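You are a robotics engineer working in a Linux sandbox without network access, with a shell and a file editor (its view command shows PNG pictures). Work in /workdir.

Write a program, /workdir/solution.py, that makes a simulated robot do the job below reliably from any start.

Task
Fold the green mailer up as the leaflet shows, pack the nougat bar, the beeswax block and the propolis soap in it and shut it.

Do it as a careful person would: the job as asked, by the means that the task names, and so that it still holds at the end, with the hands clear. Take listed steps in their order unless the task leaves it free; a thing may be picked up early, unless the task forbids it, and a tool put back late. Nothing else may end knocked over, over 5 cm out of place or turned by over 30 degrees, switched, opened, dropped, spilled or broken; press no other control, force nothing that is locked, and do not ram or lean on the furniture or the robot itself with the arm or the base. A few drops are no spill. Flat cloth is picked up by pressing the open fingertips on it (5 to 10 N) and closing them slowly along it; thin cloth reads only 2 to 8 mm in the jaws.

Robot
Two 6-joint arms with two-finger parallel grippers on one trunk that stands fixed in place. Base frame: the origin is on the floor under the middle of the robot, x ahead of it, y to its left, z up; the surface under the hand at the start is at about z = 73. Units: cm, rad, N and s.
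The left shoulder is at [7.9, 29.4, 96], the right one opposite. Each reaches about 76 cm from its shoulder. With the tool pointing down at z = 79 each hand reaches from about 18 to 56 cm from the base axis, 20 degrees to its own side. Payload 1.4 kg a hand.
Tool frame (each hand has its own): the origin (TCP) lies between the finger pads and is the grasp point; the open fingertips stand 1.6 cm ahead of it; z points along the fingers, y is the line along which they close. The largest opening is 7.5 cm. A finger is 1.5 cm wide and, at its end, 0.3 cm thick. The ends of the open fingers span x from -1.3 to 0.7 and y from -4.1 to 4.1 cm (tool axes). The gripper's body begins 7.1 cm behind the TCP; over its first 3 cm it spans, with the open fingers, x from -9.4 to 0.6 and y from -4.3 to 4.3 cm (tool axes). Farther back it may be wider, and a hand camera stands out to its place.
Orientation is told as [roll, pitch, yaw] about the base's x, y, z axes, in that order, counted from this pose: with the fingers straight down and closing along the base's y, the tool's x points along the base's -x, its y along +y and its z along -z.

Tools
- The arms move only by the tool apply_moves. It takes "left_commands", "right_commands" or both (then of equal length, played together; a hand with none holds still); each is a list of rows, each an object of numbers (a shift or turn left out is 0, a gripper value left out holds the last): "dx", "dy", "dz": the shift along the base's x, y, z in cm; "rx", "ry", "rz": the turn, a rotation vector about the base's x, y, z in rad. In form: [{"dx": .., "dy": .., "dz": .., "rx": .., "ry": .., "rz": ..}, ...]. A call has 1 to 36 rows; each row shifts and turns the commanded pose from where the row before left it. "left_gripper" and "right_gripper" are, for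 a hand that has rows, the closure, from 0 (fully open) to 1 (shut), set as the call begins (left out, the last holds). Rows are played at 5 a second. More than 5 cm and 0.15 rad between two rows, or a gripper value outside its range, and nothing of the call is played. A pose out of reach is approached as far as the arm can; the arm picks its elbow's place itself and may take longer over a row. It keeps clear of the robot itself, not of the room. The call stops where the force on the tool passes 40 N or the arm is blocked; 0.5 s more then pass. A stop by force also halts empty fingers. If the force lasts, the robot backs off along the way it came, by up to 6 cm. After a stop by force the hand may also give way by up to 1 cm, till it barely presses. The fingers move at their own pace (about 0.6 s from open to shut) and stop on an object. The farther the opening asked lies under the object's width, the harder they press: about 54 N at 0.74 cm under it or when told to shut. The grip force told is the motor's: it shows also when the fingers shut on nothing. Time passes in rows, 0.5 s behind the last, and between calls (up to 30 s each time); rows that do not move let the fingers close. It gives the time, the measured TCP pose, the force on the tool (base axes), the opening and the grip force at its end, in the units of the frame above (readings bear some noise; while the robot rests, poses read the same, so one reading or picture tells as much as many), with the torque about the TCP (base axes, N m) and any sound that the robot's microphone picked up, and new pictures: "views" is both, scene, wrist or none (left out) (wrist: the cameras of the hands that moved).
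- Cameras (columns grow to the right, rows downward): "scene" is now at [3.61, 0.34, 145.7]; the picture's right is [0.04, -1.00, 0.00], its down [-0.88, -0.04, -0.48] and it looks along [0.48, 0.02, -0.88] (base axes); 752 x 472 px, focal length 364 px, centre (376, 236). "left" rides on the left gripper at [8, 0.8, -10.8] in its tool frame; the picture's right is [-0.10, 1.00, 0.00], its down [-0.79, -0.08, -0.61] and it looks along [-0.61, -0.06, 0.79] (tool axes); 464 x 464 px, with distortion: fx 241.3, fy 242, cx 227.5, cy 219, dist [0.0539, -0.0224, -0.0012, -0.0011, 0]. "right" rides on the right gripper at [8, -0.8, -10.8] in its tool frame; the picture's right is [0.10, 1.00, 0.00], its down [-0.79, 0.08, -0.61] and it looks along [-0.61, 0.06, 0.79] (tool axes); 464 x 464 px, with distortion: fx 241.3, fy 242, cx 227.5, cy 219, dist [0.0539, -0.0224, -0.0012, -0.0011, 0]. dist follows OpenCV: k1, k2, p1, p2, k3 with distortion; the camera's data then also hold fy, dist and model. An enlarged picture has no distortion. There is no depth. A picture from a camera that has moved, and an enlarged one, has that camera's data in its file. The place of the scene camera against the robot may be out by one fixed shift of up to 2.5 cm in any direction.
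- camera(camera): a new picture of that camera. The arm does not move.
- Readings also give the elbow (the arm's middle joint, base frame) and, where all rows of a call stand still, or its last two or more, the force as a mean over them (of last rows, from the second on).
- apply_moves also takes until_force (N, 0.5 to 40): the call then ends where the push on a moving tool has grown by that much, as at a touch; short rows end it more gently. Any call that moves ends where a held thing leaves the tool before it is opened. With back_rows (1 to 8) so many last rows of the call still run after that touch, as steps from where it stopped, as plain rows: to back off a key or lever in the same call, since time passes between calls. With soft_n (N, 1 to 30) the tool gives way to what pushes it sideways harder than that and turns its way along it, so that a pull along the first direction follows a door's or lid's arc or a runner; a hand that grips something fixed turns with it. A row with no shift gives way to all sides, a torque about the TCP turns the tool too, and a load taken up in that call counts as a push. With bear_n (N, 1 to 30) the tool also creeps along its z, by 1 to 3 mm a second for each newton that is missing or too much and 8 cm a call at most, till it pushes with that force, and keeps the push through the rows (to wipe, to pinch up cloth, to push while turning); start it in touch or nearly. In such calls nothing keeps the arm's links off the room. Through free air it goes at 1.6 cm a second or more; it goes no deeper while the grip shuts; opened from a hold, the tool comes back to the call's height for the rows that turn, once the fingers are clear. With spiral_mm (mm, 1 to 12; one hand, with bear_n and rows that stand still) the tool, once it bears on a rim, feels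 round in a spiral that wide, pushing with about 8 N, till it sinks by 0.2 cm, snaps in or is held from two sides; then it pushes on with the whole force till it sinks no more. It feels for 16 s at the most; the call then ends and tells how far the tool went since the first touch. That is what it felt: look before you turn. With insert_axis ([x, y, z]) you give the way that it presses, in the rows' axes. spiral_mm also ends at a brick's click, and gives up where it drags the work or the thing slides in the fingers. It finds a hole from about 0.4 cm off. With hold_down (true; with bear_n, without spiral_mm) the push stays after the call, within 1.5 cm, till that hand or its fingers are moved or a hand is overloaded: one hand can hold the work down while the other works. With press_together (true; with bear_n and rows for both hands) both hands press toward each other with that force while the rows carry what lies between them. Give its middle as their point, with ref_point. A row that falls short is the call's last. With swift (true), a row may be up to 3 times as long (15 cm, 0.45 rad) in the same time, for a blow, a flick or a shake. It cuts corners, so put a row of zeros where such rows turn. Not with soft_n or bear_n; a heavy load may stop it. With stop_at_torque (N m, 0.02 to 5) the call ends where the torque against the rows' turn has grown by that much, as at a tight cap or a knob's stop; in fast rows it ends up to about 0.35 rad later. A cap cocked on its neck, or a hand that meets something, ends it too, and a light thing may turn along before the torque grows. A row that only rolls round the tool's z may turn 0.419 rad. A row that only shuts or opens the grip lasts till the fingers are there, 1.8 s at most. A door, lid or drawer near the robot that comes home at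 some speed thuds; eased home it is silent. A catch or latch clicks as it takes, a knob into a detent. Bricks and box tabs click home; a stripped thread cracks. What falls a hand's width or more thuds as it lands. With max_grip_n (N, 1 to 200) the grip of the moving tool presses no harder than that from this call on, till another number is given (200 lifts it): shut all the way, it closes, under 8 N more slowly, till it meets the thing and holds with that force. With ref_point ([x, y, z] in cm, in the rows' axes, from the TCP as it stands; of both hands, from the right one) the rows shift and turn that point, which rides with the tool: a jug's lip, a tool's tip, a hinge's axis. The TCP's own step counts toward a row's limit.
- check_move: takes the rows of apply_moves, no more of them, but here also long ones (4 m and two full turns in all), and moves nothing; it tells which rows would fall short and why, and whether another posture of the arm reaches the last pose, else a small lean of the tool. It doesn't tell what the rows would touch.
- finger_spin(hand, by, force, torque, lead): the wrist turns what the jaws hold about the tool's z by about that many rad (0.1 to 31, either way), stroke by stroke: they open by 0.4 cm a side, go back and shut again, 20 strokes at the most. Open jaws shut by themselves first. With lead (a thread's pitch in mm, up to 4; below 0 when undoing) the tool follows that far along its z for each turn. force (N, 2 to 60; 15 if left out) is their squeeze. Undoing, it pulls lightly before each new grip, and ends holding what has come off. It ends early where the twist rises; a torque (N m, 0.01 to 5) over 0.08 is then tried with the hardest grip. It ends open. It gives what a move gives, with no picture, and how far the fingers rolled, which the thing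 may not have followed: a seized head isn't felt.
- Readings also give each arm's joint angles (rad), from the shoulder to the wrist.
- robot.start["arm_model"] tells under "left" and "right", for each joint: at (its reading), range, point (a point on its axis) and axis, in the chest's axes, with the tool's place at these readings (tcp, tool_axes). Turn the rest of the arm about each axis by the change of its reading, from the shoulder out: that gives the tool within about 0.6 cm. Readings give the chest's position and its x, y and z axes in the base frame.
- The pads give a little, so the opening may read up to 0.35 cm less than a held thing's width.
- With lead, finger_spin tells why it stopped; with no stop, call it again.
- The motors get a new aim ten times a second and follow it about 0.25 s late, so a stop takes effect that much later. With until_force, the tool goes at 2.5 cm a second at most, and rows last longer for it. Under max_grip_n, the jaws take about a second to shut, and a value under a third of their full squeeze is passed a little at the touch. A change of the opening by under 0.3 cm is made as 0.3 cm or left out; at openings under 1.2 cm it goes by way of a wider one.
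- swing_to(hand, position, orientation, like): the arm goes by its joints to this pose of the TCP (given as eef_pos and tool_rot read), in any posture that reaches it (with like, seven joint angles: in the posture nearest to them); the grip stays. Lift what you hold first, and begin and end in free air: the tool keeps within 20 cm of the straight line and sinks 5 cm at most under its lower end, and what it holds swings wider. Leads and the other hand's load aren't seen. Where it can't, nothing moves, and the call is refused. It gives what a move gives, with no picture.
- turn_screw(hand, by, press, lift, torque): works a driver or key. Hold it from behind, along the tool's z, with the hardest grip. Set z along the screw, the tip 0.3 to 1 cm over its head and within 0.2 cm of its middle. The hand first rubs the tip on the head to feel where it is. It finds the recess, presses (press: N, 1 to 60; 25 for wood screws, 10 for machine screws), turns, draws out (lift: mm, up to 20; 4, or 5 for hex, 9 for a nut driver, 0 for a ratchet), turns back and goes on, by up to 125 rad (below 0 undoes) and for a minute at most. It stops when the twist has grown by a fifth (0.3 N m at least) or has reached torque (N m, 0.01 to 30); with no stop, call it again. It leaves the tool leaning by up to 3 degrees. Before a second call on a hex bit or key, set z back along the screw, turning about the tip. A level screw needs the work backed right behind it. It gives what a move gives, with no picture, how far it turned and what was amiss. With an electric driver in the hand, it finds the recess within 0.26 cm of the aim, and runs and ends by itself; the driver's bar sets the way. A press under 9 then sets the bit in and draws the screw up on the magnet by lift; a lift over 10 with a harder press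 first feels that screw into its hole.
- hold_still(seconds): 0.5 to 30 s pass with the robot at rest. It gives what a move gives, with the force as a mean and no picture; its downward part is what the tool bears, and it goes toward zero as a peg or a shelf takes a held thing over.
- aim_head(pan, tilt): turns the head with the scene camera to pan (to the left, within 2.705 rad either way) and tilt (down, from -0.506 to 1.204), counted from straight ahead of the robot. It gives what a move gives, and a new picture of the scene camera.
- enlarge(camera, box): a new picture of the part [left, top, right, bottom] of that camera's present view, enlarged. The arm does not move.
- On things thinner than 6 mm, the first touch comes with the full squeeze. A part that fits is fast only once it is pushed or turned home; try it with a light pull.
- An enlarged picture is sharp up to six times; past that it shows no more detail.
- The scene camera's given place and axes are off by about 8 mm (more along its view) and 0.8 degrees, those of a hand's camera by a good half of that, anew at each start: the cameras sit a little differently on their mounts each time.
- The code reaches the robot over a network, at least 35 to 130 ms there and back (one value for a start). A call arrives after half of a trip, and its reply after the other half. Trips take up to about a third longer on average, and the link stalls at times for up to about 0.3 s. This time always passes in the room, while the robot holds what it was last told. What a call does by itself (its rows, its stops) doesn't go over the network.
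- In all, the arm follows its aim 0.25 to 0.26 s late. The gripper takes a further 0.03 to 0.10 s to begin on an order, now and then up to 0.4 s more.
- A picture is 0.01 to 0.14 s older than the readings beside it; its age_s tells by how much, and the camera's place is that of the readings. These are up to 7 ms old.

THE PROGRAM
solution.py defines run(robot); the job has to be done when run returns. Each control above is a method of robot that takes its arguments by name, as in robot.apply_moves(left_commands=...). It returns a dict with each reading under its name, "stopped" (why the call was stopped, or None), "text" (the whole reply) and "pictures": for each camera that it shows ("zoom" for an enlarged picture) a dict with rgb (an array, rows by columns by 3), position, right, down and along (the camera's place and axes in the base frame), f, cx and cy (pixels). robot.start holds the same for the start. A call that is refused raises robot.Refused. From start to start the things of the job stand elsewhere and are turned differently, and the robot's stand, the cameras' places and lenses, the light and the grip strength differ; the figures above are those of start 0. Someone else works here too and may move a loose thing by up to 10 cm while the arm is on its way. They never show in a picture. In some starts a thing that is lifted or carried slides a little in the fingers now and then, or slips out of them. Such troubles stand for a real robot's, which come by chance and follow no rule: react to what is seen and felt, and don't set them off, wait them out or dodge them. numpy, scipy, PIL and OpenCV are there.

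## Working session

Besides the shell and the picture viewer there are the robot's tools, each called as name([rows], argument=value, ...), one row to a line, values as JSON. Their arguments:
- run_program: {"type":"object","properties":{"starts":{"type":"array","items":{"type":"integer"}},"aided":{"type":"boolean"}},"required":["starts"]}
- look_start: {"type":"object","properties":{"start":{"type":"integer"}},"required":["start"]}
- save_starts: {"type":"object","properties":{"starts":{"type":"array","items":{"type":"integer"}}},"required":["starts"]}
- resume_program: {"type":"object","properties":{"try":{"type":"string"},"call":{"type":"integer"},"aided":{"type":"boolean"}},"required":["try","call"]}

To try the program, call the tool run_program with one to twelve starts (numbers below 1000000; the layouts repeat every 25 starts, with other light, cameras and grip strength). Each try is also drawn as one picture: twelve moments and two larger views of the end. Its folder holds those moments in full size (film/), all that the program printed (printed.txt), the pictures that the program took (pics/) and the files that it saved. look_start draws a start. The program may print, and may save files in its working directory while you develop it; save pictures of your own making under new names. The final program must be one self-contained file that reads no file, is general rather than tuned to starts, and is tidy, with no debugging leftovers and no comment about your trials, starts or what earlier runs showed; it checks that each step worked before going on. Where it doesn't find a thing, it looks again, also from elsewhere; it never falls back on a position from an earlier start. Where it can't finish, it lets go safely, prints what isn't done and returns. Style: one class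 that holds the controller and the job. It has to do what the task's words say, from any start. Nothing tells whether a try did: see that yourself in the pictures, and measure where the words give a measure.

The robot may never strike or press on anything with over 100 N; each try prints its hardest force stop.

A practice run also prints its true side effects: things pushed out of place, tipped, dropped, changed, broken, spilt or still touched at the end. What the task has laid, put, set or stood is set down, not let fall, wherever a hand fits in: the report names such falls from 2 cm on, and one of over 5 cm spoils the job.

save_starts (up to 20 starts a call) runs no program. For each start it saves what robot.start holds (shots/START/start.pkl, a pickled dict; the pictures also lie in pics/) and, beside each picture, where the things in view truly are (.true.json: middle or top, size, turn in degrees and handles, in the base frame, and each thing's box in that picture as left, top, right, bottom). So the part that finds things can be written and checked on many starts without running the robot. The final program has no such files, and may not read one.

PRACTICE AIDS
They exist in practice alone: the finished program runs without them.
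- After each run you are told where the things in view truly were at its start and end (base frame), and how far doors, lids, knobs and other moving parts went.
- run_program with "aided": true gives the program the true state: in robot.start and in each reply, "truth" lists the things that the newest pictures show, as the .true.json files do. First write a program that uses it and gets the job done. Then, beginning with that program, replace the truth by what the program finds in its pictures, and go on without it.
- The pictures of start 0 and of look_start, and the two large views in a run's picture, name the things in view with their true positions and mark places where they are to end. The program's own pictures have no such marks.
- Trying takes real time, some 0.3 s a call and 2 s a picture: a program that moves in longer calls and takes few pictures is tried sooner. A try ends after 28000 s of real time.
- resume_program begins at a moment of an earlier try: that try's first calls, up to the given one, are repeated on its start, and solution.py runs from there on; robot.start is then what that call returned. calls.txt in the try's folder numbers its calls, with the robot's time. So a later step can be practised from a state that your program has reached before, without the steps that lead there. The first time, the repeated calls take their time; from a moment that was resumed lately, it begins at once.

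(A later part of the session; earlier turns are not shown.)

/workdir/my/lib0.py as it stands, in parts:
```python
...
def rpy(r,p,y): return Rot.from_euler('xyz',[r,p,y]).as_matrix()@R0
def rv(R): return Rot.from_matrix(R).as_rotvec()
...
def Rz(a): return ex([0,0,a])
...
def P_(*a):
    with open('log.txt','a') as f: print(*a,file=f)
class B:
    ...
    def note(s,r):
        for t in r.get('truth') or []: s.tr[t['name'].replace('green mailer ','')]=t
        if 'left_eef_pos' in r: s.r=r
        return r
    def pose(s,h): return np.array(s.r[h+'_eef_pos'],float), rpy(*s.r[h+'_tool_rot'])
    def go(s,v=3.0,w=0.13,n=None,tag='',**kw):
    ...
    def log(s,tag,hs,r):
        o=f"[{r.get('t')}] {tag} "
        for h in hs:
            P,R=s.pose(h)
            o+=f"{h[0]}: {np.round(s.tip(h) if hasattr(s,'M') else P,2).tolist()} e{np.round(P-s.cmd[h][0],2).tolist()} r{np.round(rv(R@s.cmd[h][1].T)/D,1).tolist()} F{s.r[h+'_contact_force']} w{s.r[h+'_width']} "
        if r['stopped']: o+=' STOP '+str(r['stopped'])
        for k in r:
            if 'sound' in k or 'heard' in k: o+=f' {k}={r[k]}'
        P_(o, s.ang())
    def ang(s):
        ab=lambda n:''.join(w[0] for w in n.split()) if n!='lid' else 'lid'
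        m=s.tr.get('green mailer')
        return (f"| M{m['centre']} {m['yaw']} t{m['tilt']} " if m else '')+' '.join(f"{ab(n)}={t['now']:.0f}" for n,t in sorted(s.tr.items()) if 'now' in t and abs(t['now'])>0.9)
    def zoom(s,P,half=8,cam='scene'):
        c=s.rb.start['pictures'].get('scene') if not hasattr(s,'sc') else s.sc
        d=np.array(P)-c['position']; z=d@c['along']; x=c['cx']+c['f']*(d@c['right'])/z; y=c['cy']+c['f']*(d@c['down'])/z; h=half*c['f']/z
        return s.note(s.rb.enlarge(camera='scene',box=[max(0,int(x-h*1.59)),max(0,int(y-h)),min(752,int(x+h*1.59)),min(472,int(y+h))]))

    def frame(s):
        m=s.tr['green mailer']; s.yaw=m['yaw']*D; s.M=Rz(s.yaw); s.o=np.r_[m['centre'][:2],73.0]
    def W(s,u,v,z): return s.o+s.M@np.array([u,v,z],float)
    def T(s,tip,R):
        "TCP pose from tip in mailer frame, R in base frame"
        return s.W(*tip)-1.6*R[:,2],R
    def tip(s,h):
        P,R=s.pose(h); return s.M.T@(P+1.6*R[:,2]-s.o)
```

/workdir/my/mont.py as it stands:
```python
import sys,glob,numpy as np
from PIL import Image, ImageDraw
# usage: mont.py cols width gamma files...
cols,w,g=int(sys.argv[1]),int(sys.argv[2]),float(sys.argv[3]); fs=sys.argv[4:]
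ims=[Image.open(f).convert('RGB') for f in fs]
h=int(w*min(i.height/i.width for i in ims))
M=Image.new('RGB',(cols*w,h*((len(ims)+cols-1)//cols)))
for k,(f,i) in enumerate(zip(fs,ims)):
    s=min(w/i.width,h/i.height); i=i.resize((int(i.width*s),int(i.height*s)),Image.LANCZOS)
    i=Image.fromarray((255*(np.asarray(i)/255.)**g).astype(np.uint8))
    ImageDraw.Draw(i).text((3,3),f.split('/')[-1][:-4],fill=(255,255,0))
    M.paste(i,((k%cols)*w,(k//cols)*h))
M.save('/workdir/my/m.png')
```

View /workdir/my/m.png

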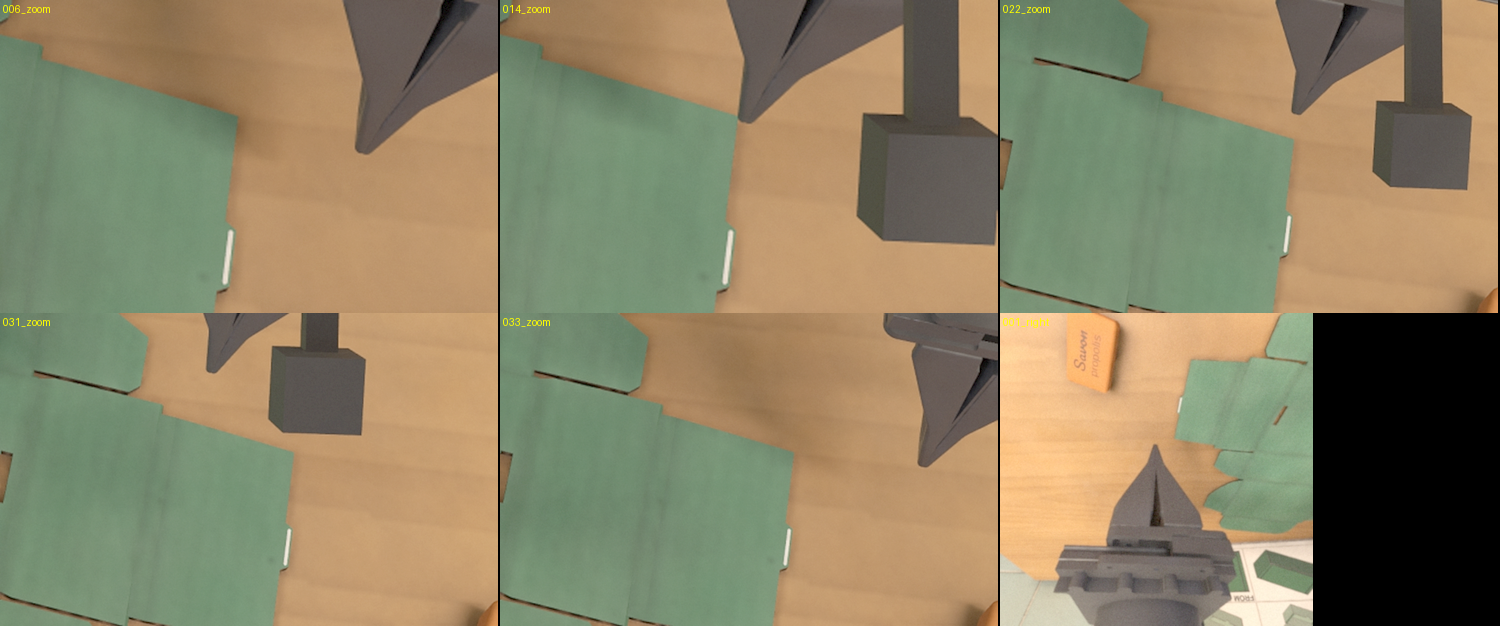

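```bash
cd /workdir; python3 - <<'EOF'
s=open('my/lib0.py').read()
s=s.replace('''e{np.round(P-s.cmd[h][0],2).tolist()} r{np.round(rv(R@s.cmd[h][1].T)/D,1).tolist()} F{s.r[h+'_contact_force']} w{s.r[h+'_width']} "''','''e{np.round(M.T@(P-s.cmd[h][0]),2).tolist()} F{np.round(M.T@s.r[h+'_contact_force']).astype(int).tolist()} "''')
s=s.replace("        for h in hs:\n","        M=getattr(s,'M',np.eye(3))\n        for h in hs:\n")
s=s.replace("print(*a,file=f)","print(' '.join(map(str,a)).replace(', ',','),file=f)")
s=s.replace('''f"| M{m['centre']} {m['yaw']} t{m['tilt']} " if m else \'\'''','''(f"| M{np.round(s.M.T@(m['centre']-s.o),1).tolist()} {m['yaw']-s.yaw/D:.0f} t{m['tilt']} " if m and hasattr(s,'M') else '')''')
open('my/lib0.py','w').write(s)
EOF
cat > my/e2.py <<'EOF'
def run(robot):
    b=B(robot); b.frame()
    y0=b.yaw+90*D
    RL=rpy(0,0,y0); RR=rpy(0,0,y0)
    b.go(left=b.T([-3,0,2],RL),right=b.T([20.5,2.5,2],RR),left_gripper=1,right_gripper=1,tag='over')
    for z in (0.5,0,-0.5,-1.0):
        b.go(left=b.T([-3,0,z],RL),right=b.T([20.5,2.5,z],RR),v=0.5,tag='down')
    z=b.tip('right')[2]
    b.go(right=b.T([20.5,2.5,z-0.15],RR),tag='Rtouch')
    b.zoom(b.W(18,2,1),4)
    for u in (19.2,18.8,18.4,18.0,17.6):
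        b.go(right=b.T([u,2.5,z-0.15],RR),v=0.3,tag='in')
    b.zoom(b.W(18,2,1),4)
    for k in range(1,5):
        b.go(right=b.T([17.6-0.1*k,2.5,z+0.45*k],RR),v=0.3,tag='up')
    b.zoom(b.W(16,2,1),6)
    for k in range(1,4):
        b.go(right=b.T([17.1-1.2*k,2.5,z+1.8+0.8*k],RR),v=0.3,tag='up')
    b.zoom(b.W(16,2,1),6)
    b.go(right=b.T([22,2.5,5],RR),tag='off')
    b.zoom(b.W(16,2,1),6)
EOF
cat my/lib0.py my/e2.py > solution.py
```

```text
(no output)
```

run_program(starts=[10], aided=true)

```text
start 10: the program ran to its end; ended at 23 s after 24 calls; force stops 0; side effects: parcel is still touched; picture: runs/006_start10/film.png
truly, at the start (base frame, cm): green mailer middle [41.4, -1.3, 73.1], turned -98.0 degrees; nougat bar middle [40.6, 29.1, 73.8], turned -138.0 degrees; green mailer inside top [41.8, -1.3, 73.3], turned -98.0 degrees; beeswax block middle [58.7, 29.0, 73.8], turned -22.0 degrees; propolis soap middle [34.1, -27.5, 73.9], turned 160.0 degrees; green mailer right front ear middle [33.2, -10.2, 73.1], turned to -0.0 degrees (shut 90.0, open 0.0); green mailer front wall middle [34.4, -0.3, 73.1], turned to 0.0 degrees (shut 90.0, open 0.0); green mailer left front ear middle [35.9, 9.6, 73.1], turned to -0.0 degrees (shut 90.0, open 0.0); green mailer left inner wall middle [43.6, 14.7, 73.1], turned to 0.0 degrees (shut 90.0, open 0.0); green mailer left wall top middle [43.2, 12.1, 73.1], turned to -0.0 degrees (shut 90.0, open 0.0); green mailer right outer wall middle [39.9, -11.9, 73.1], turned to -0.0 degrees (shut 90.0, open 0.0); green mailer left outer wall middle [42.9, 9.4, 73.1], turned to -0.0 degrees (shut 90.0, open 0.0); green mailer right wall top middle [39.5, -14.6, 73.1], turned to -0.0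 degrees (shut 90.0, open 0.0); green mailer right inner wall middle [39.2, -17.2, 73.1], turned to 0.0 degrees (shut 90.0, open 0.0); green mailer left back ear middle [49.6, 7.7, 73.1], turned to 0.0 degrees (shut 90.0, open 0.0); green mailer right back ear middle [46.9, -12.1, 73.1], turned to 0.0 degrees (shut 90.0, open 0.0)
truly, at the end (base frame, cm): green mailer middle [41.4, -1.2, 73.1], turned -98.0 degrees; nougat bar middle [40.6, 29.1, 73.8], turned -138.0 degrees; green mailer inside top [41.8, -1.3, 73.3], turned -98.0 degrees; beeswax block middle [58.7, 29.0, 73.8], turned -22.0 degrees; propolis soap middle [34.1, -27.5, 73.9], turned 160.0 degrees; green mailer back wall middle [48.4, -2.2, 73.1], turned to 0.0 degrees (shut 90.0, open 0.0); green mailer front wall middle [34.4, -0.3, 73.1], turned to 0.0 degrees (shut 90.0, open 0.0); green mailer left outer wall middle [42.8, 9.4, 73.1], turned to 0.0 degrees (shut 90.0, open 0.0); green mailer right inner wall middle [39.2, -17.1, 74.1], turned to 13.7 degrees (shut 90.0, open 0.0); green mailer left back ear middle [49.6, 7.7, 73.1], turned to 0.0 degrees (shut 90.0, open 0.0); green mailer left front ear middle [35.9, 9.6, 73.1], turned to 0.0 degrees (shut 90.0, open 0.0); green mailer left wall top middle [43.2, 12.1, 73.2], turned to -0.0 degrees (shut 90.0, open 0.0); green mailer right wall top middle [39.5, -14.6, 73.2], turned to 6.4 degrees (shut 90.0, open 0.0); green mailer left inner wall middle [43.6, 14.7, 73.2], turned to -0.0 degrees (shut 90.0, open 0.0); green mailer right outer wall middle [39.9, -11.9, 73.2], turned to 0.7 degrees (shut 90.0, open 0.0); green mailer lid middle [55.2, -3.2, 73.1], turned to -0.0 degrees (shut 90.0, open 0.0)
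truly, parts that move: green mailer right front ear turns from 90 (shut) to 0 (open) degrees: -0 at the start, -0 to -0 on the way, 0 at the end; green mailer front wall turns from 90 (shut) to 0 (open) degrees: 0 at the start, 0 to 0 on the way, 0 at the end; green mailer left front ear turns from 90 (shut) to 0 (open) degrees: -0 at the start, -0 to -0 on the way, 0 at the end; green mailer left inner wall turns from 90 (shut) to 0 (open) degrees: 0 at the start, 0 to 0 on the way, -0 at the end; green mailer left wall top turns from 90 (shut) to 0 (open) degrees: -0 at the start, -0 to -0 on the way, -0 at the end; green mailer right outer wall turns from 90 (shut) to 0 (open) degrees: -0 at the start, -0 to 5.2 on the way, 0.7 at the end; green mailer left outer wall turns from 90 (shut) to 0 (open) degrees: -0 at the start, -0 to -0 on the way, 0 at the end; green mailer right wall top turns from 90 (shut) to 0 (open) degrees: -0 at the start, -0 to 22.3 on the way, 6.4 at the end
```

```bash
cd /workdir; R=$(ls -d runs/* | tail -1); cat $R/log.txt; python3 my/mont.py 3 500 0.6 $R/pics/*zoom.png
```

```text
[2.9] over l: [-2.95,-0.04,2.03] e[0.05,-0.04,0.03] F[-3,-7,2] r: [20.7,2.66,2.09] e[0.19,0.16,0.09] F[2,-3,2]  | M[0.0,0.0,0.1] 0 t0 
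[4.1] down l: [-2.97,-0.0,0.61] e[0.02,-0.0,0.11] F[1,1,1] r: [20.56,2.65,0.63] e[0.05,0.15,0.13] F[0,-1,1]  | M[0.0,0.0,0.1] 0 t0 
[4.8] down l: [-2.98,-0.06,0.38] e[0.02,-0.06,0.38] F[-2,-3,6] r: [20.54,2.51,-0.01] e[0.03,0.01,-0.01] F[2,-4,2]  | M[0.0,0.0,0.1] 0 t0 
[5.6] down l: [-3.03,-0.1,0.26] e[-0.04,-0.09,0.76] F[0,3,10] r: [20.48,2.47,-0.11] e[-0.03,-0.02,0.39] F[1,-2,6]  | M[0.0,0.0,0.1] 0 t0 
[6.4] down l: [-2.97,-0.15,0.15] e[0.02,-0.14,1.15] F[1,5,17] r: [20.51,2.46,-0.22] e[-0.01,-0.02,0.78] F[0,3,15]  | M[0.0,0.0,0.1] 0 t0 
[7.2] Rtouch r: [20.52,2.52,-0.07] e[0.01,0.03,0.3] F[0,1,4]  | M[0.0,0.0,0.1] 0 t0 
[8.8] in r: [20.13,2.42,-0.11] e[0.87,-0.07,0.26] F[4,-3,4]  | M[0.0,0.0,0.1] 0 t0 
[9.8] in r: [19.82,2.39,-0.11] e[0.95,-0.11,0.26] F[5,-2,4]  | M[0.0,0.0,0.1] 0 t0 
[10.8] in r: [19.36,2.34,-0.11] e[0.88,-0.15,0.26] F[4,-2,4]  | M[0.0,0.0,0.1] 0 t0 
[11.7] in r: [19.18,2.32,-0.09] e[1.1,-0.18,0.28] F[3,4,5]  | M[0.0,0.0,0.1] 0 t0 
[12.7] in r: [18.92,2.29,-0.11] e[1.22,-0.21,0.26] F[5,-1,4]  | M[0.0,0.0,0.1] 0 t0 
[14.0] up r: [18.21,2.31,0.13] e[0.65,-0.18,-0.1] F[3,1,-2]  | M[0.0,0.0,0.1] 0 t0 
[14.9] up r: [18.18,2.33,0.64] e[0.72,-0.16,-0.04] F[2,0,-2]  | M[0.0,0.0,0.1] 0 t0 row=2 rwt=1
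[15.9] up r: [18.11,2.31,1.07] e[0.75,-0.18,-0.06] F[1,2,-1]  | M[0.0,0.0,0.1] 0 t0 riw=2 row=4 rwt=2
[16.9] up r: [18.01,2.31,1.51] e[0.75,-0.18,-0.07] F[4,0,-1]  | M[0.0,0.0,0.1] 0 t0 riw=3 row=5 rwt=4
[18.8] up r: [17.69,2.28,2.29] e[1.66,-0.21,-0.1] F[6,1,0]  | M[0.0,0.0,0.1] 0 t0 riw=8 row=5 rwt=8
[20.3] up r: [16.89,2.22,3.23] e[2.04,-0.27,0.04] F[8,1,2]  | M[-0.1,-0.0,0.1] 0 t0 riw=18 rwt=22
[21.9] up r: [15.74,2.22,4.25] e[2.09,-0.27,0.26] F[5,-2,3]  | M[-0.1,-0.0,0.1] 0 t0 riw=37 rwt=22
[23.2] off r: [22.25,2.57,4.94] e[0.24,0.07,-0.06] F[-2,4,-2]  | M[-0.1,-0.0,0.1] 0 t0 riw=14 rwt=6
```

View /workdir/my/m.png

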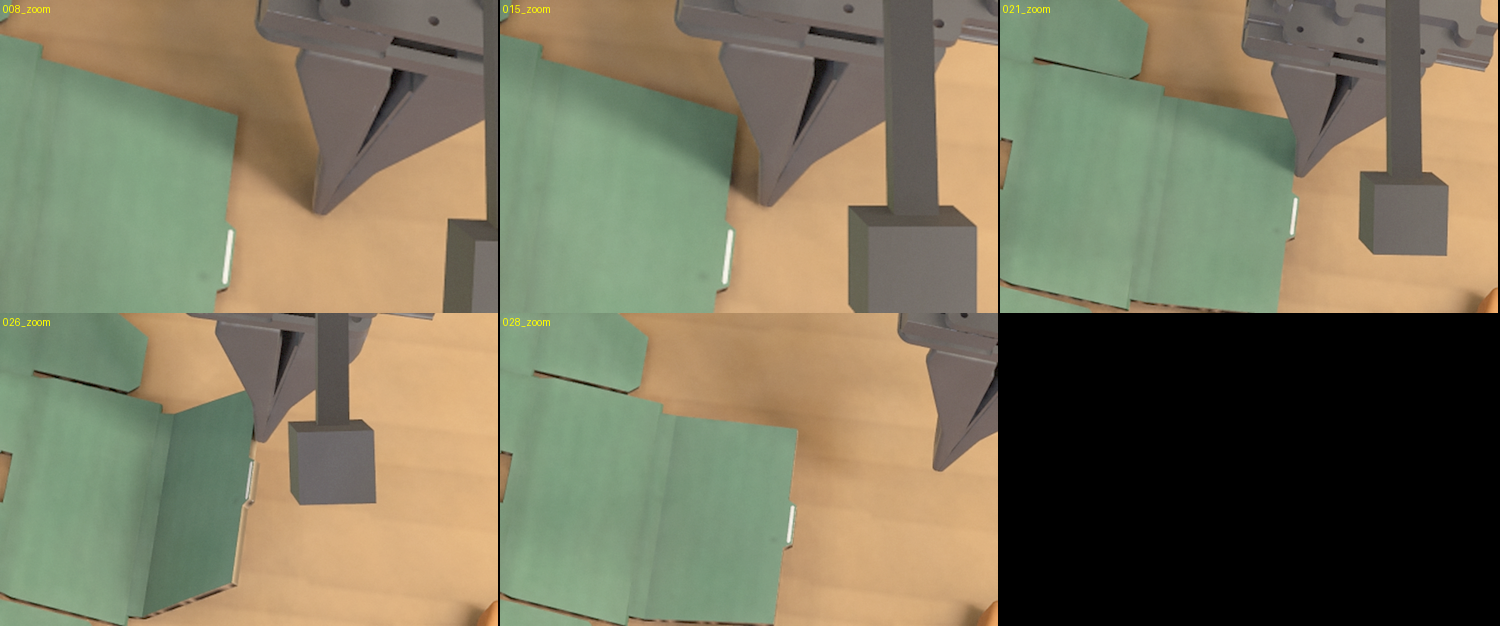

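```bash
cd /workdir; cat >> my/lib0.py <<'EOF'
    def O(s,z,x):
        "orientation from finger direction z and camera side x, both in mailer frame"
        z=np.array(z,float); z/=np.linalg.norm(z); x=np.array(x,float); x-=z*(x@z); x/=np.linalg.norm(x)
        return s.M@np.array([x,np.cross(z,x),z]).T
def sn(a): return np.sin(a*D)
def cs(a): return np.cos(a*D)
EOF
cat > my/e3.py <<'EOF'
def run(robot):
    b=B(robot); b.frame()
    RL=b.O([sn(30),0,-cs(30)],[0,-1,0]); RR=b.O([-sn(15),sn(35),-cs(35)],[0,-1,0])
    b.go(left=b.T([-5,6,3],RL),right=b.T([4,-10.7,3],RR),left_gripper=1,right_gripper=1,tag='over')
    b.go(left=b.T([-5,6,-0.6],RL),right=b.T([4,-10.7,-0.3],RR),v=1,tag='down')
    b.zoom(b.W(0,-4,1),10)
    z=b.tip('right')[2]
    b.go(right=[b.T([4,-10,z-0.05],RR),b.T([4,-8.4,z-0.05],RR)],v=0.4,tag='in')
    def arc(a,r): return b.T([4,-4.65-r*cs(a),0.1+r*sn(a)],RR)
    b.go(right=[arc(a,3.7) for a in (5,10,20,30)],v=0.5,tag='30')
    b.go(right=[arc(a,3.7) for a in (40,50,60)],v=0.5,tag='60')
    b.zoom(b.W(0,-4,1),10)
    b.go(right=[b.T([4,-11,3],RR)],v=1,tag='rel')
    for A in (90,110,130,150,165):
        b.go(right=[b.T([4,-11,0.6],RR),b.T([4,-8,0.6],RR)]+[arc(a,3.6) for a in np.linspace(20,A,8)],v=1,tag=f'to{A}')
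        if A in (90,130,165): b.zoom(b.W(0,-4,1),10)
        b.go(right=[arc(A-10,5.5),arc(90,7),b.T([4,-11,4],RR)],v=2,tag='rel')
    for k in range(3):
        b.note(robot.hold_still(seconds=10)); P_(b.ang())
    b.zoom(b.W(0,-4,1),10)
EOF
cat my/lib0.py my/e3.py > solution.py
```

```text
(no output)
```

run_program(starts=[10], aided=true)

```text
start 10: the program ran to its end; ended at 80 s after 25 calls; force stops 0; side effects: none; picture: runs/007_start10/film.png
truly, at the start (base frame, cm): green mailer middle [41.4, -1.3, 73.1], turned -98.0 degrees; nougat bar middle [40.6, 29.1, 73.8], turned -138.0 degrees; green mailer inside top [41.8, -1.3, 73.3], turned -98.0 degrees; beeswax block middle [58.7, 29.0, 73.8], turned -22.0 degrees; propolis soap middle [34.1, -27.5, 73.9], turned 160.0 degrees; green mailer right front ear middle [33.2, -10.2, 73.1], turned to -0.0 degrees (shut 90.0, open 0.0); green mailer front wall middle [34.4, -0.3, 73.1], turned to 0.0 degrees (shut 90.0, open 0.0); green mailer left front ear middle [35.9, 9.6, 73.1], turned to -0.0 degrees (shut 90.0, open 0.0); green mailer left inner wall middle [43.6, 14.7, 73.1], turned to 0.0 degrees (shut 90.0, open 0.0); green mailer left wall top middle [43.2, 12.1, 73.1], turned to -0.0 degrees (shut 90.0, open 0.0); green mailer right outer wall middle [39.9, -11.9, 73.1], turned to -0.0 degrees (shut 90.0, open 0.0); green mailer left outer wall middle [42.9, 9.4, 73.1], turned to -0.0 degrees (shut 90.0, open 0.0); green mailer right wall top middle [39.5, -14.6, 73.1], turned to -0.0 degrees (shut 90.0, open 0.0); green mailer right inner wall middle [39.2, -17.2, 73.1], turned to 0.0 degrees (shut 90.0, open 0.0); green mailer left back ear middle [49.6, 7.7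, 73.1], turned to 0.0 degrees (shut 90.0, open 0.0); green mailer right back ear middle [46.9, -12.1, 73.1], turned to 0.0 degrees (shut 90.0, open 0.0)
truly, at the end (base frame, cm): green mailer middle [41.4, -1.3, 73.1], turned -98.0 degrees; nougat bar middle [40.6, 29.1, 73.8], turned -138.0 degrees; green mailer inside top [41.8, -1.3, 73.3], turned -98.0 degrees; beeswax block middle [58.7, 29.0, 73.8], turned -22.0 degrees; propolis soap middle [34.1, -27.5, 73.9], turned 160.0 degrees; green mailer left back ear middle [49.6, 7.7, 73.1], turned to 0.0 degrees (shut 90.0, open 0.0); green mailer left outer wall middle [42.9, 9.4, 73.1], turned to -0.0 degrees (shut 90.0, open 0.0); green mailer left wall top middle [43.2, 12.1, 73.1], turned to -0.0 degrees (shut 90.0, open 0.0); green mailer back wall middle [48.4, -2.2, 73.1], turned to -0.0 degrees (shut 90.0, open 0.0); green mailer left lid wing middle [56.5, 5.6, 73.1], turned to 0.0 degrees (shut 90.0, open 0.0); green mailer left inner wall middle [43.6, 14.7, 73.1], turned to 0.0 degrees (shut 90.0, open 0.0); green mailer left front ear middle [35.9, 9.6, 73.1], turned to -0.0 degrees (shut 90.0, open 0.0); green mailer lid middle [55.2, -3.2, 73.1], turned to -0.0 degrees (shut 90.0, open 0.0); green mailer right front ear middle [33.2, -10.2, 73.1], turned to -0.0 degrees (shut 90.0, open 0.0); green mailer front wall middle [34.4, -0.3, 73.1], turned to 0.0 degrees (shut 90.0, open 0.0); green mailer right outer wall middle [39.9, -11.9, 73.1], turned to -0.0 degrees (shut 90.0, open 0.0)
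truly, parts that move: green mailer right front ear turns from 90 (shut) to 0 (open) degrees: -0 at the start, -0 to -0 on the way, -0 at the end; green mailer front wall turns from 90 (shut) to 0 (open) degrees: 0 at the start, 0 to 0 on the way, 0 at the end; green mailer left front ear turns from 90 (shut) to 0 (open) degrees: -0 at the start, -0 to -0 on the way, -0 at the end; green mailer left inner wall turns from 90 (shut) to 0 (open) degrees: 0 at the start, 0 to 0 on the way, 0 at the end; green mailer left wall top turns from 90 (shut) to 0 (open) degrees: -0 at the start, -0 to -0 on the way, -0 at the end; green mailer right outer wall turns from 90 (shut) to 0 (open) degrees: -0 at the start, -0 to -0 on the way, -0 at the end; green mailer left outer wall turns from 90 (shut) to 0 (open) degrees: -0 at the start, -0 to -0 on the way, -0 at the end; green mailer right wall top turns from 90 (shut) to 0 (open) degrees: -0 at the start, -0 to -0 on the way, -0 at the end
```

```bash
cd /workdir; R=$(ls -d runs/* | tail -1); cat $R/log.txt; python3 my/mont.py 3 500 0.6 $R/pics/*zoom.png
```

```text
[2.6] over l: [-6.56,4.36,4.86] e[-1.49,-1.64,1.9] F[-1,-7,2] r: [4.6,-11.2,6.9] e[0.56,-0.34,4.01] F[1,0,2]  | M[0.0,0.0,0.1] 0 t0 
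[3.3] down l: [-6.59,4.48,4.0] e[-1.51,-1.52,4.64] F[0,-1,1] r: [4.61,-11.21,6.9] e[0.57,-0.35,7.31] F[0,0,1]  | M[0.0,0.0,0.1] 0 t0 
[8.4] in r: [4.42,-9.0,14.05] e[0.37,-0.45,7.31] F[0,-1,0]  | M[0.0,0.0,0.1] 0 t0 
[12.8] 30 r: [4.46,-8.44,8.92] e[0.41,-0.44,7.08] F[-1,0,-2]  | M[0.0,0.0,0.1] 0 t0 
[14.6] 60 r: [4.53,-7.02,10.38] e[0.49,-0.37,7.18] F[1,0,0]  | M[0.0,0.0,0.1] 0 t0 
[16.2] rel r: [4.42,-11.53,10.15] e[0.37,-0.38,7.26] F[-4,3,-1]  | M[0.0,0.0,0.1] 0 t0 
[19.6] to90 r: [4.46,-5.19,10.73] e[0.41,-0.39,7.13] F[1,-2,0]  | M[0.0,0.0,0.1] 0 t0 
[21.6] rel r: [4.58,-11.49,11.09] e[0.53,-0.33,7.2] F[-2,1,0]  | M[0.0,0.0,0.1] 0 t0 
[25.2] to110 r: [4.49,-3.98,10.62] e[0.44,-0.41,7.25] F[1,-2,0]  | M[0.0,0.0,0.1] 0 t0 
[27.2] rel r: [4.45,-11.68,11.09] e[0.4,-0.52,7.2] F[-2,1,-1]  | M[0.0,0.0,0.1] 0 t0 
[30.8] to130 r: [4.52,-2.92,9.99] e[0.47,-0.43,7.24] F[2,-3,1]  | M[0.0,0.0,0.1] 0 t0 
[33.0] rel r: [4.43,-11.62,11.23] e[0.38,-0.46,7.34] F[-2,1,-1]  | M[0.0,0.0,0.1] 0 t0 
[38.0] to150 r: [4.42,-2.06,9.22] e[0.37,-0.37,7.43] F[1,-2,0]  | M[0.0,0.0,0.1] 0 t0 
[40.4] rel r: [4.51,-11.38,11.29] e[0.46,-0.22,7.4] F[-2,1,0]  | M[0.0,0.0,0.1] 0 t0 
[45.4] to165 r: [4.48,-1.81,8.26] e[0.43,-0.48,7.34] F[1,-2,1]  | M[0.0,0.0,0.1] 0 t0 
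[48.0] rel r: [4.5,-11.65,11.13] e[0.45,-0.49,7.24] F[-1,2,-1]  | M[0.0,0.0,0.1] 0 t0 
| M[0.0,0.0,0.1] 0 t0 
| M[0.0,0.0,0.1] 0 t0 
| M[0.0,0.0,0.1] 0 t0 
```

View /workdir/my/m.png

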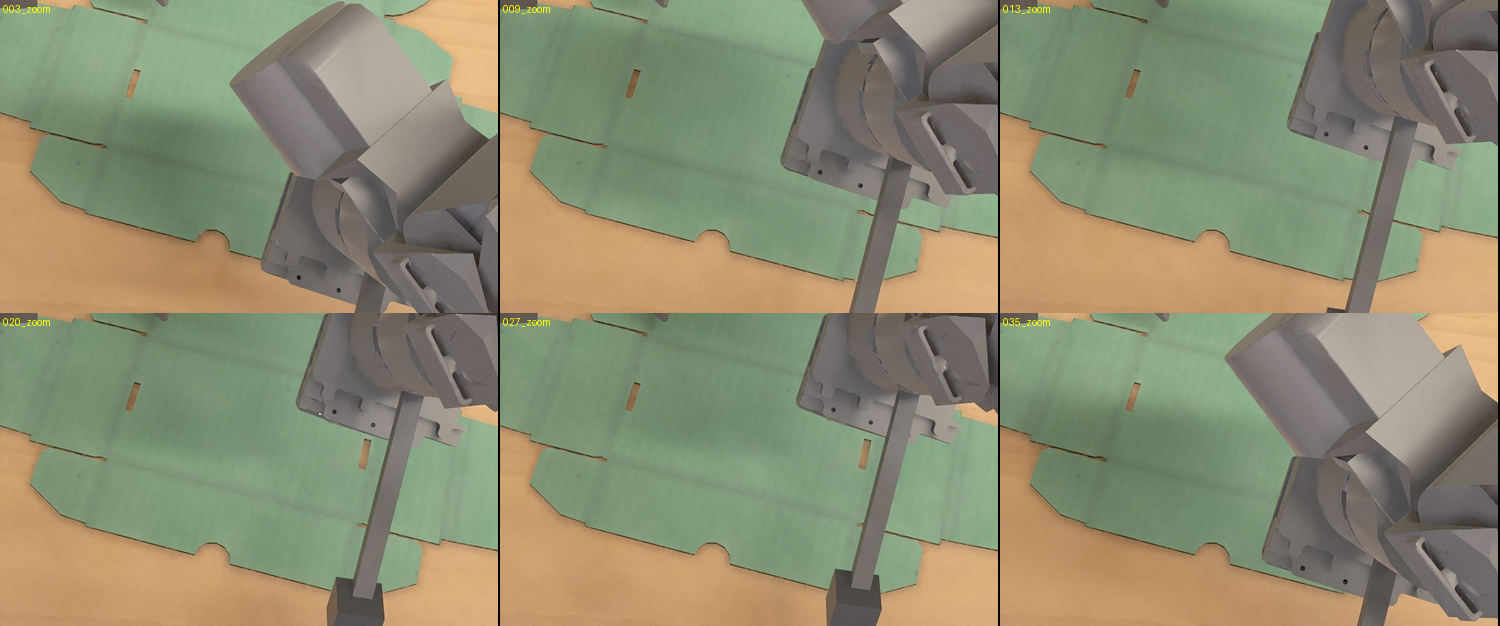

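```bash
cd /workdir; python3 - <<'EOF'
s=open('my/lib0.py').read()
s=s.replace("""            if 'sound' in k or 'heard' in k: o+=f' {k}={r[k]}'""","""            if k not in s.rb.start and 'allow a turn' not in k and 'mean' not in k and k!='truth': o+=f' <{k}={r[k]}>'""")
open('my/lib0.py','w').write(s)
EOF
cat > my/e4.py <<'EOF'
def run(robot):
    b=B(robot); b.frame()
    RL=b.O([sn(30),0,-cs(30)],[0,-1,0]); RR=b.O([-sn(15),sn(35),-cs(35)],[0,-1,0])
    r=b.go(left=b.T([-5,6,3],RL),right=b.T([4,-10.7,3],RR),left_gripper=1,right_gripper=1,tag='over')
    P_([l for l in r['text'].split('\n') if not l.startswith(('left_','right_','chest','head'))])
    for h in H: b.cmd[h]=b.pose(h)
    b.go(left=([35,25,90],rpy(0,0,0)),right=([35,-25,90],rpy(0,0,0)),tag='home')
    def row(h,P,R):
        return dict(zip(('dx','dy','dz','rx','ry','rz'),map(float,np.r_[P-b.cmd[h][0],rv(R@b.cmd[h][1].T)])))
    b.M=Rz(-90*D); b.o=np.array([40,0,73.])
    for tilt,xs in ((0,(0,-1,0)),(15,(0,-1,0)),(30,(0,-1,0)),(45,(0,-1,0)),(0,(1,0,0)),(30,(1,0,0))):
        for d in (20,16,14,12,10,8,6,4,2,1):
            RL=b.O([sn(tilt),0,-cs(tilt)],np.array(xs)*[-1,1,1]); RR=b.O([-sn(tilt),0,-cs(tilt)],xs)
            r=robot.check_move(left_commands=[row('left',*b.T([-d/2,0,1],RL))],right_commands=[row('right',*b.T([d/2,0,1],RR))])
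            if 'short' in r['text']: break
        P_(tilt,xs,d,r['text'])
EOF
cat my/lib0.py my/e4.py > solution.py
```

```text
(no output)
```

run_program(starts=[10])

```text
start 10: the program crashed; ended at 0 s after 0 calls; force stops 0; side effects: none; picture: runs/008_start10/film.png
truly, at the start (base frame, cm): green mailer middle [41.4, -1.3, 73.1], turned -98.0 degrees; nougat bar middle [40.6, 29.1, 73.8], turned -138.0 degrees; green mailer inside top [41.8, -1.3, 73.3], turned -98.0 degrees; beeswax block middle [58.7, 29.0, 73.8], turned -22.0 degrees; propolis soap middle [34.1, -27.5, 73.9], turned 160.0 degrees; green mailer right front ear middle [33.2, -10.2, 73.1], turned to -0.0 degrees (shut 90.0, open 0.0); green mailer front wall middle [34.4, -0.3, 73.1], turned to 0.0 degrees (shut 90.0, open 0.0); green mailer left front ear middle [35.9, 9.6, 73.1], turned to -0.0 degrees (shut 90.0, open 0.0); green mailer left inner wall middle [43.6, 14.7, 73.1], turned to 0.0 degrees (shut 90.0, open 0.0); green mailer left wall top middle [43.2, 12.1, 73.1], turned to -0.0 degrees (shut 90.0, open 0.0); green mailer right outer wall middle [39.9, -11.9, 73.1], turned to -0.0 degrees (shut 90.0, open 0.0); green mailer left outer wall middle [42.9, 9.4, 73.1], turned to -0.0 degrees (shut 90.0, open 0.0); green mailer right wall top middle [39.5, -14.6, 73.1], turned to -0.0 degrees (shut 90.0, open 0.0); green mailer right inner wall middle [39.2, -17.2, 73.1], turned to 0.0 degrees (shut 90.0, open 0.0); green mailer left back ear middle [49.6, 7.7, 73.1], turned to 0.0 degrees (shut 90.0, open 0.0); green mailer right back ear middle [46.9, -12.1, 73.1], turned to 0.0 degrees (shut 90.0, open 0.0)
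truly, at the end (base frame, cm): green mailer middle [41.4, -1.3, 73.1], turned -98.0 degrees; nougat bar middle [40.6, 29.1, 73.8], turned -138.0 degrees; green mailer inside top [41.8, -1.3, 73.3], turned -98.0 degrees; beeswax block middle [58.7, 29.0, 73.8], turned -22.0 degrees; propolis soap middle [34.1, -27.5, 73.9], turned 160.0 degrees; green mailer right front ear middle [33.2, -10.2, 73.1], turned to -0.0 degrees (shut 90.0, open 0.0); green mailer front wall middle [34.4, -0.3, 73.1], turned to 0.0 degrees (shut 90.0, open 0.0); green mailer left front ear middle [35.9, 9.6, 73.1], turned to -0.0 degrees (shut 90.0, open 0.0); green mailer left inner wall middle [43.6, 14.7, 73.1], turned to 0.0 degrees (shut 90.0, open 0.0); green mailer left wall top middle [43.2, 12.1, 73.1], turned to -0.0 degrees (shut 90.0, open 0.0); green mailer right outer wall middle [39.9, -11.9, 73.1], turned to -0.0 degrees (shut 90.0, open 0.0); green mailer left outer wall middle [42.9, 9.4, 73.1], turned to -0.0 degrees (shut 90.0, open 0.0); green mailer right wall top middle [39.5, -14.6, 73.1], turned to -0.0 degrees (shut 90.0, open 0.0); green mailer right inner wall middle [39.2, -17.2, 73.1], turned to 0.0 degrees (shut 90.0, open 0.0); green mailer left back ear middle [49.6, 7.7, 73.1], turned to 0.0 degrees (shut 90.0, open 0.0); green mailer right back ear middle [46.9, -12.1, 73.1], turned to 0.0 degrees (shut 90.0, open 0.0)
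truly, parts that move: green mailer right front ear turns from 90 (shut) to 0 (open) degrees: -0 at the start, -0 to -0 on the way, -0 at the end; green mailer front wall turns from 90 (shut) to 0 (open) degrees: 0 at the start, 0 to 0 on the way, 0 at the end; green mailer left front ear turns from 90 (shut) to 0 (open) degrees: -0 at the start, -0 to -0 on the way, -0 at the end; green mailer left inner wall turns from 90 (shut) to 0 (open) degrees: 0 at the start, 0 to 0 on the way, 0 at the end; green mailer left wall top turns from 90 (shut) to 0 (open) degrees: -0 at the start, -0 to -0 on the way, -0 at the end; green mailer right outer wall turns from 90 (shut) to 0 (open) degrees: -0 at the start, -0 to -0 on the way, -0 at the end; green mailer left outer wall turns from 90 (shut) to 0 (open) degrees: -0 at the start, -0 to -0 on the way, -0 at the end; green mailer right wall top turns from 90 (shut) to 0 (open) degrees: -0 at the start, -0 to -0 on the way, -0 at the end
Traceback (most recent call last):
  File "solution.py", line 79, in run
    b=B(robot); b.frame()
                ~~~~~~~^^
  File "solution.py", line 65, in frame
    m=s.tr['green mailer']; s.yaw=m['yaw']*D; s.M=Rz(s.yaw); s.o=np.r_[m['centre'][:2],73.0]
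      ~~~~^^^^^^^^^^^^^^^^
KeyError: 'green mailer'
```

```bash
cd /workdir; R=$(ls -d runs/* | tail -1); cat $R/log.txt
```

```text
cat: runs/008_start10/log.txt: No such file or directory
```

run_program(starts=[10], aided=true)

```text
start 10: the program ran to its end; ended at 8 s after 43 calls; force stops 0; side effects: none; picture: runs/009_start10/film.png
truly, at the start (base frame, cm): green mailer middle [41.4, -1.3, 73.1], turned -98.0 degrees; nougat bar middle [40.6, 29.1, 73.8], turned -138.0 degrees; green mailer inside top [41.8, -1.3, 73.3], turned -98.0 degrees; beeswax block middle [58.7, 29.0, 73.8], turned -22.0 degrees; propolis soap middle [34.1, -27.5, 73.9], turned 160.0 degrees; green mailer right front ear middle [33.2, -10.2, 73.1], turned to -0.0 degrees (shut 90.0, open 0.0); green mailer front wall middle [34.4, -0.3, 73.1], turned to 0.0 degrees (shut 90.0, open 0.0); green mailer left front ear middle [35.9, 9.6, 73.1], turned to -0.0 degrees (shut 90.0, open 0.0); green mailer left inner wall middle [43.6, 14.7, 73.1], turned to 0.0 degrees (shut 90.0, open 0.0); green mailer left wall top middle [43.2, 12.1, 73.1], turned to -0.0 degrees (shut 90.0, open 0.0); green mailer right outer wall middle [39.9, -11.9, 73.1], turned to -0.0 degrees (shut 90.0, open 0.0); green mailer left outer wall middle [42.9, 9.4, 73.1], turned to -0.0 degrees (shut 90.0, open 0.0); green mailer right wall top middle [39.5, -14.6, 73.1], turned to -0.0 degrees (shut 90.0, open 0.0); green mailer right inner wall middle [39.2, -17.2, 73.1], turned to 0.0 degrees (shut 90.0, open 0.0); green mailer left back ear middle [49.6, 7.7, 73.1], turned to 0.0 degrees (shut 90.0, open 0.0); green mailer right back ear middle [46.9, -12.1, 73.1], turned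 to 0.0 degrees (shut 90.0, open 0.0)
truly, at the end (base frame, cm): green mailer middle [41.4, -1.3, 73.1], turned -98.0 degrees; nougat bar middle [40.6, 29.1, 73.8], turned -138.0 degrees; green mailer inside top [41.8, -1.3, 73.3], turned -98.0 degrees; beeswax block middle [58.7, 29.0, 73.8], turned -22.0 degrees; propolis soap middle [34.1, -27.5, 73.9], turned 160.0 degrees; green mailer right inner wall middle [39.2, -17.2, 73.1], turned to 0.0 degrees (shut 90.0, open 0.0); green mailer right wall top middle [39.5, -14.6, 73.1], turned to -0.0 degrees (shut 90.0, open 0.0); green mailer left inner wall middle [43.6, 14.7, 73.1], turned to 0.0 degrees (shut 90.0, open 0.0); green mailer right outer wall middle [39.9, -11.9, 73.1], turned to -0.0 degrees (shut 90.0, open 0.0); green mailer right front ear middle [33.2, -10.2, 73.1], turned to -0.0 degrees (shut 90.0, open 0.0); green mailer left wall top middle [43.2, 12.1, 73.1], turned to -0.0 degrees (shut 90.0, open 0.0); green mailer left front ear middle [35.9, 9.6, 73.1], turned to -0.0 degrees (shut 90.0, open 0.0); green mailer left outer wall middle [42.9, 9.4, 73.1], turned to -0.0 degrees (shut 90.0, open 0.0); green mailer right back ear middle [46.9, -12.1, 73.1], turned to 0.0 degrees (shut 90.0, open 0.0); green mailer left back ear middle [49.6, 7.7, 73.1], turned to 0.0 degrees (shut 90.0, open 0.0); green mailer right lid wing middle [54.0, -12.0, 73.1], turned to 0.0 degrees (shut 90.0, open 0.0)
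truly, parts that move: green mailer right front ear turns from 90 (shut) to 0 (open) degrees: -0 at the start, -0 to -0 on the way, -0 at the end; green mailer front wall turns from 90 (shut) to 0 (open) degrees: 0 at the start, 0 to 0 on the way, 0 at the end; green mailer left front ear turns from 90 (shut) to 0 (open) degrees: -0 at the start, -0 to -0 on the way, -0 at the end; green mailer left inner wall turns from 90 (shut) to 0 (open) degrees: 0 at the start, 0 to 0 on the way, 0 at the end; green mailer left wall top turns from 90 (shut) to 0 (open) degrees: -0 at the start, -0 to -0 on the way, -0 at the end; green mailer right outer wall turns from 90 (shut) to 0 (open) degrees: -0 at the start, -0 to -0 on the way, -0 at the end; green mailer left outer wall turns from 90 (shut) to 0 (open) degrees: -0 at the start, -0 to -0 on the way, -0 at the end; green mailer right wall top turns from 90 (shut) to 0 (open) degrees: -0 at the start, -0 to -0 on the way, -0 at the end
```

```bash
cd /workdir; R=$(ls -d runs/* | tail -1); cat $R/log.txt
```

```text
[2.6] over l: [-6.53,4.44,4.81] e[-1.46,-1.57,1.84] F[0,-7,1] r: [4.58,-11.17,6.86] e[0.53,-0.32,3.97] F[3,-1,2]  <right hand out of reach,approached as far as the arm can=row 10 (row 10: the arm would meet the robot's body; short by 1.9 cm and 0.07 rad)> | M[0.0,0.0,0.1] 0 t0 
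['t: 2.6',"right hand out of reach,approached as far as the arm can: row 10 (row 10: the arm would meet the robot's body; short by 1.9 cm and 0.07 rad)","left joints allow a turn about the tool's z of: [2.443,-1.745]","right joints allow a turn about the tool's z of: [1.047,0.0]"]
[5.0] home l: [-24.93,-9.8,15.57] e[0.22,0.19,0.17] F[0,-2,-1] r: [23.95,-3.13,15.33] e[-0.41,-0.1,-0.07] F[1,-4,-1]  | M[0.0,0.0,0.1] 0 t0 
0 (0,-1,0) 14 right hand would fall short: row 1 (row 1: the arm would meet the other arm; short by 1.2 cm and 0.0 rad; another posture of the arm reaches the last pose)
15 (0,-1,0) 2 left hand would fall short: row 1 (row 1: the arm would meet the other arm; short by 2.8 cm and 0.017 rad; another posture of the arm reaches the last pose)
right hand would fall short: row 1 (row 1: the arm would meet the other arm; short by 2.3 cm and 0.017 rad; another posture of the arm reaches the last pose)
30 (0,-1,0) 1 every row is in reach
45 (0,-1,0) 1 every row is in reach
0 (1,0,0) 20 left hand would fall short: row 1 (row 1: the arm would meet the other arm; short by 3.0 cm and 0.209 rad; another posture of the arm reaches the last pose)
right hand would fall short: row 1 (row 1: the arm would meet the other arm; short by 2.6 cm and 0.192 rad; another posture of the arm reaches the last pose)
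30 (1,0,0) 4 left hand would fall short: row 1 (row 1: the arm would meet the other arm; short by 0.5 cm and 0.035 rad; another posture of the arm reaches the last pose)
```

```bash
cd /workdir; cat > my/e3.py <<'EOF'
def run(robot):
    b=B(robot); b.frame()
    RL=b.O([sn(25),0,-cs(25)],[0,-1,0]); RR=b.O([-sn(30),0,-cs(30)],[0,-1,0])
    b.go(left=b.T([-1,-6,3],RL),right=b.T([13.5,-6.3,3],RR),left_gripper=1,right_gripper=1,tag='over')
    b.go(left=b.T([-1,-6,-0.6],RL),right=b.T([13.5,-6.3,-0.3],RR),v=1,tag='down')
    b.zoom(b.W(8,-6,1),6)
    z=b.tip('right')[2]
    b.go(right=[b.T([13,-6.3,z-0.05],RR),b.T([11.3,-6.3,z-0.05],RR)],v=0.4,tag='in')
    def arc(a,r): return b.T([8+r*cs(a),-6.3,0.1+r*sn(a)],RR)
    b.go(right=[arc(a,3.2) for a in (5,10,20,30)],v=0.5,tag='30')
    b.go(right=[arc(a,3.2) for a in (40,50,60)],v=0.5,tag='60')
    b.zoom(b.W(8,-6,1),6)
    b.go(right=[b.T([14,-6.3,3],RR)],v=1,tag='rel')
    for A in (90,110,130,150,170):
        b.go(right=[b.T([14,-6.3,0.5],RR),b.T([11.5,-6.3,0.5],RR)]+[arc(a,3.2) for a in np.linspace(20,A,8)],v=1,tag=f'to{A}')
        if A in (90,130,170): b.zoom(b.W(8,-6,1),6)
        b.go(right=[arc(A-10,5.5),arc(90,7),b.T([14,-6.3,4],RR)],v=2,tag='rel')
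    for k in range(3):
        b.note(robot.hold_still(seconds=10)); P_(b.ang())
    b.zoom(b.W(8,-6,1),6)
EOF
cat my/lib0.py my/e3.py > solution.py
```

```text
(no output)
```

run_program(starts=[10], aided=true)

```text
start 10: the program ran to its end; ended at 75 s after 25 calls; force stops 0; side effects: parcel front is still touched; picture: runs/010_start10/film.png
truly, at the start (base frame, cm): green mailer middle [41.4, -1.3, 73.1], turned -98.0 degrees; nougat bar middle [40.6, 29.1, 73.8], turned -138.0 degrees; green mailer inside top [41.8, -1.3, 73.3], turned -98.0 degrees; beeswax block middle [58.7, 29.0, 73.8], turned -22.0 degrees; propolis soap middle [34.1, -27.5, 73.9], turned 160.0 degrees; green mailer right front ear middle [33.2, -10.2, 73.1], turned to -0.0 degrees (shut 90.0, open 0.0); green mailer front wall middle [34.4, -0.3, 73.1], turned to 0.0 degrees (shut 90.0, open 0.0); green mailer left front ear middle [35.9, 9.6, 73.1], turned to -0.0 degrees (shut 90.0, open 0.0); green mailer left inner wall middle [43.6, 14.7, 73.1], turned to 0.0 degrees (shut 90.0, open 0.0); green mailer left wall top middle [43.2, 12.1, 73.1], turned to -0.0 degrees (shut 90.0, open 0.0); green mailer right outer wall middle [39.9, -11.9, 73.1], turned to -0.0 degrees (shut 90.0, open 0.0); green mailer left outer wall middle [42.9, 9.4, 73.1], turned to -0.0 degrees (shut 90.0, open 0.0); green mailer right wall top middle [39.5, -14.6, 73.1], turned to -0.0 degrees (shut 90.0, open 0.0); green mailer right inner wall middle [39.2, -17.2, 73.1], turned to 0.0 degrees (shut 90.0, open 0.0); green mailer left back ear middle [49.6, 7.7, 73.1], turned to 0.0 degrees (shut 90.0, open 0.0); green mailer right back ear middle [46.9, -12.1, 73.1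], turned to 0.0 degrees (shut 90.0, open 0.0)
truly, at the end (base frame, cm): green mailer middle [41.3, -1.5, 73.2], turned -98.0 degrees; nougat bar middle [40.6, 29.1, 73.8], turned -138.0 degrees; green mailer inside top [41.7, -1.5, 73.3], turned -98.0 degrees; beeswax block middle [58.7, 29.0, 73.8], turned -22.0 degrees; propolis soap middle [34.1, -27.5, 73.9], turned 160.0 degrees; green mailer front wall middle [34.4, -0.5, 73.1], turned to 0.0 degrees (shut 90.0, open 0.0); green mailer right front ear middle [33.2, -10.4, 73.1], turned to 0.0 degrees (shut 90.0, open 0.0); green mailer right wall top middle [39.5, -14.8, 73.2], turned to -0.0 degrees (shut 90.0, open 0.0); green mailer right inner wall middle [39.2, -17.5, 73.2], turned to -0.0 degrees (shut 90.0, open 0.0); green mailer left front ear middle [35.9, 9.3, 73.2], turned to 0.0 degrees (shut 90.0, open 0.0); green mailer right outer wall middle [39.9, -12.1, 73.2], turned to 0.0 degrees (shut 90.0, open 0.0); green mailer left outer wall middle [42.8, 9.2, 73.2], turned to 0.0 degrees (shut 90.0, open 0.0); green mailer left wall top middle [43.2, 11.9, 73.2], turned to -0.0 degrees (shut 90.0, open 0.0); green mailer back wall middle [48.4, -2.4, 73.2], turned to -0.0 degrees (shut 90.0, open 0.0); green mailer right back ear middle [46.8, -12.3, 73.2], turned to 0.0 degrees (shut 90.0, open 0.0); green mailer left back ear middle [49.5, 7.4, 73.2], turned to 0.0 degrees (shut 90.0, open 0.0)
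truly, parts that move: green mailer right front ear turns from 90 (shut) to 0 (open) degrees: -0 at the start, -0 to -0 on the way, 0 at the end; green mailer front wall turns from 90 (shut) to 0 (open) degrees: 0 at the start, 0 to 0 on the way, 0 at the end; green mailer left front ear turns from 90 (shut) to 0 (open) degrees: -0 at the start, -0 to -0 on the way, 0 at the end; green mailer left inner wall turns from 90 (shut) to 0 (open) degrees: 0 at the start, 0 to 0 on the way, 0 at the end; green mailer left wall top turns from 90 (shut) to 0 (open) degrees: -0 at the start, -0 to -0 on the way, -0 at the end; green mailer right outer wall turns from 90 (shut) to 0 (open) degrees: -0 at the start, -0 to -0 on the way, 0 at the end; green mailer left outer wall turns from 90 (shut) to 0 (open) degrees: -0 at the start, -0 to -0 on the way, 0 at the end; green mailer right wall top turns from 90 (shut) to 0 (open) degrees: -0 at the start, -0 to -0 on the way, -0 at the end
```

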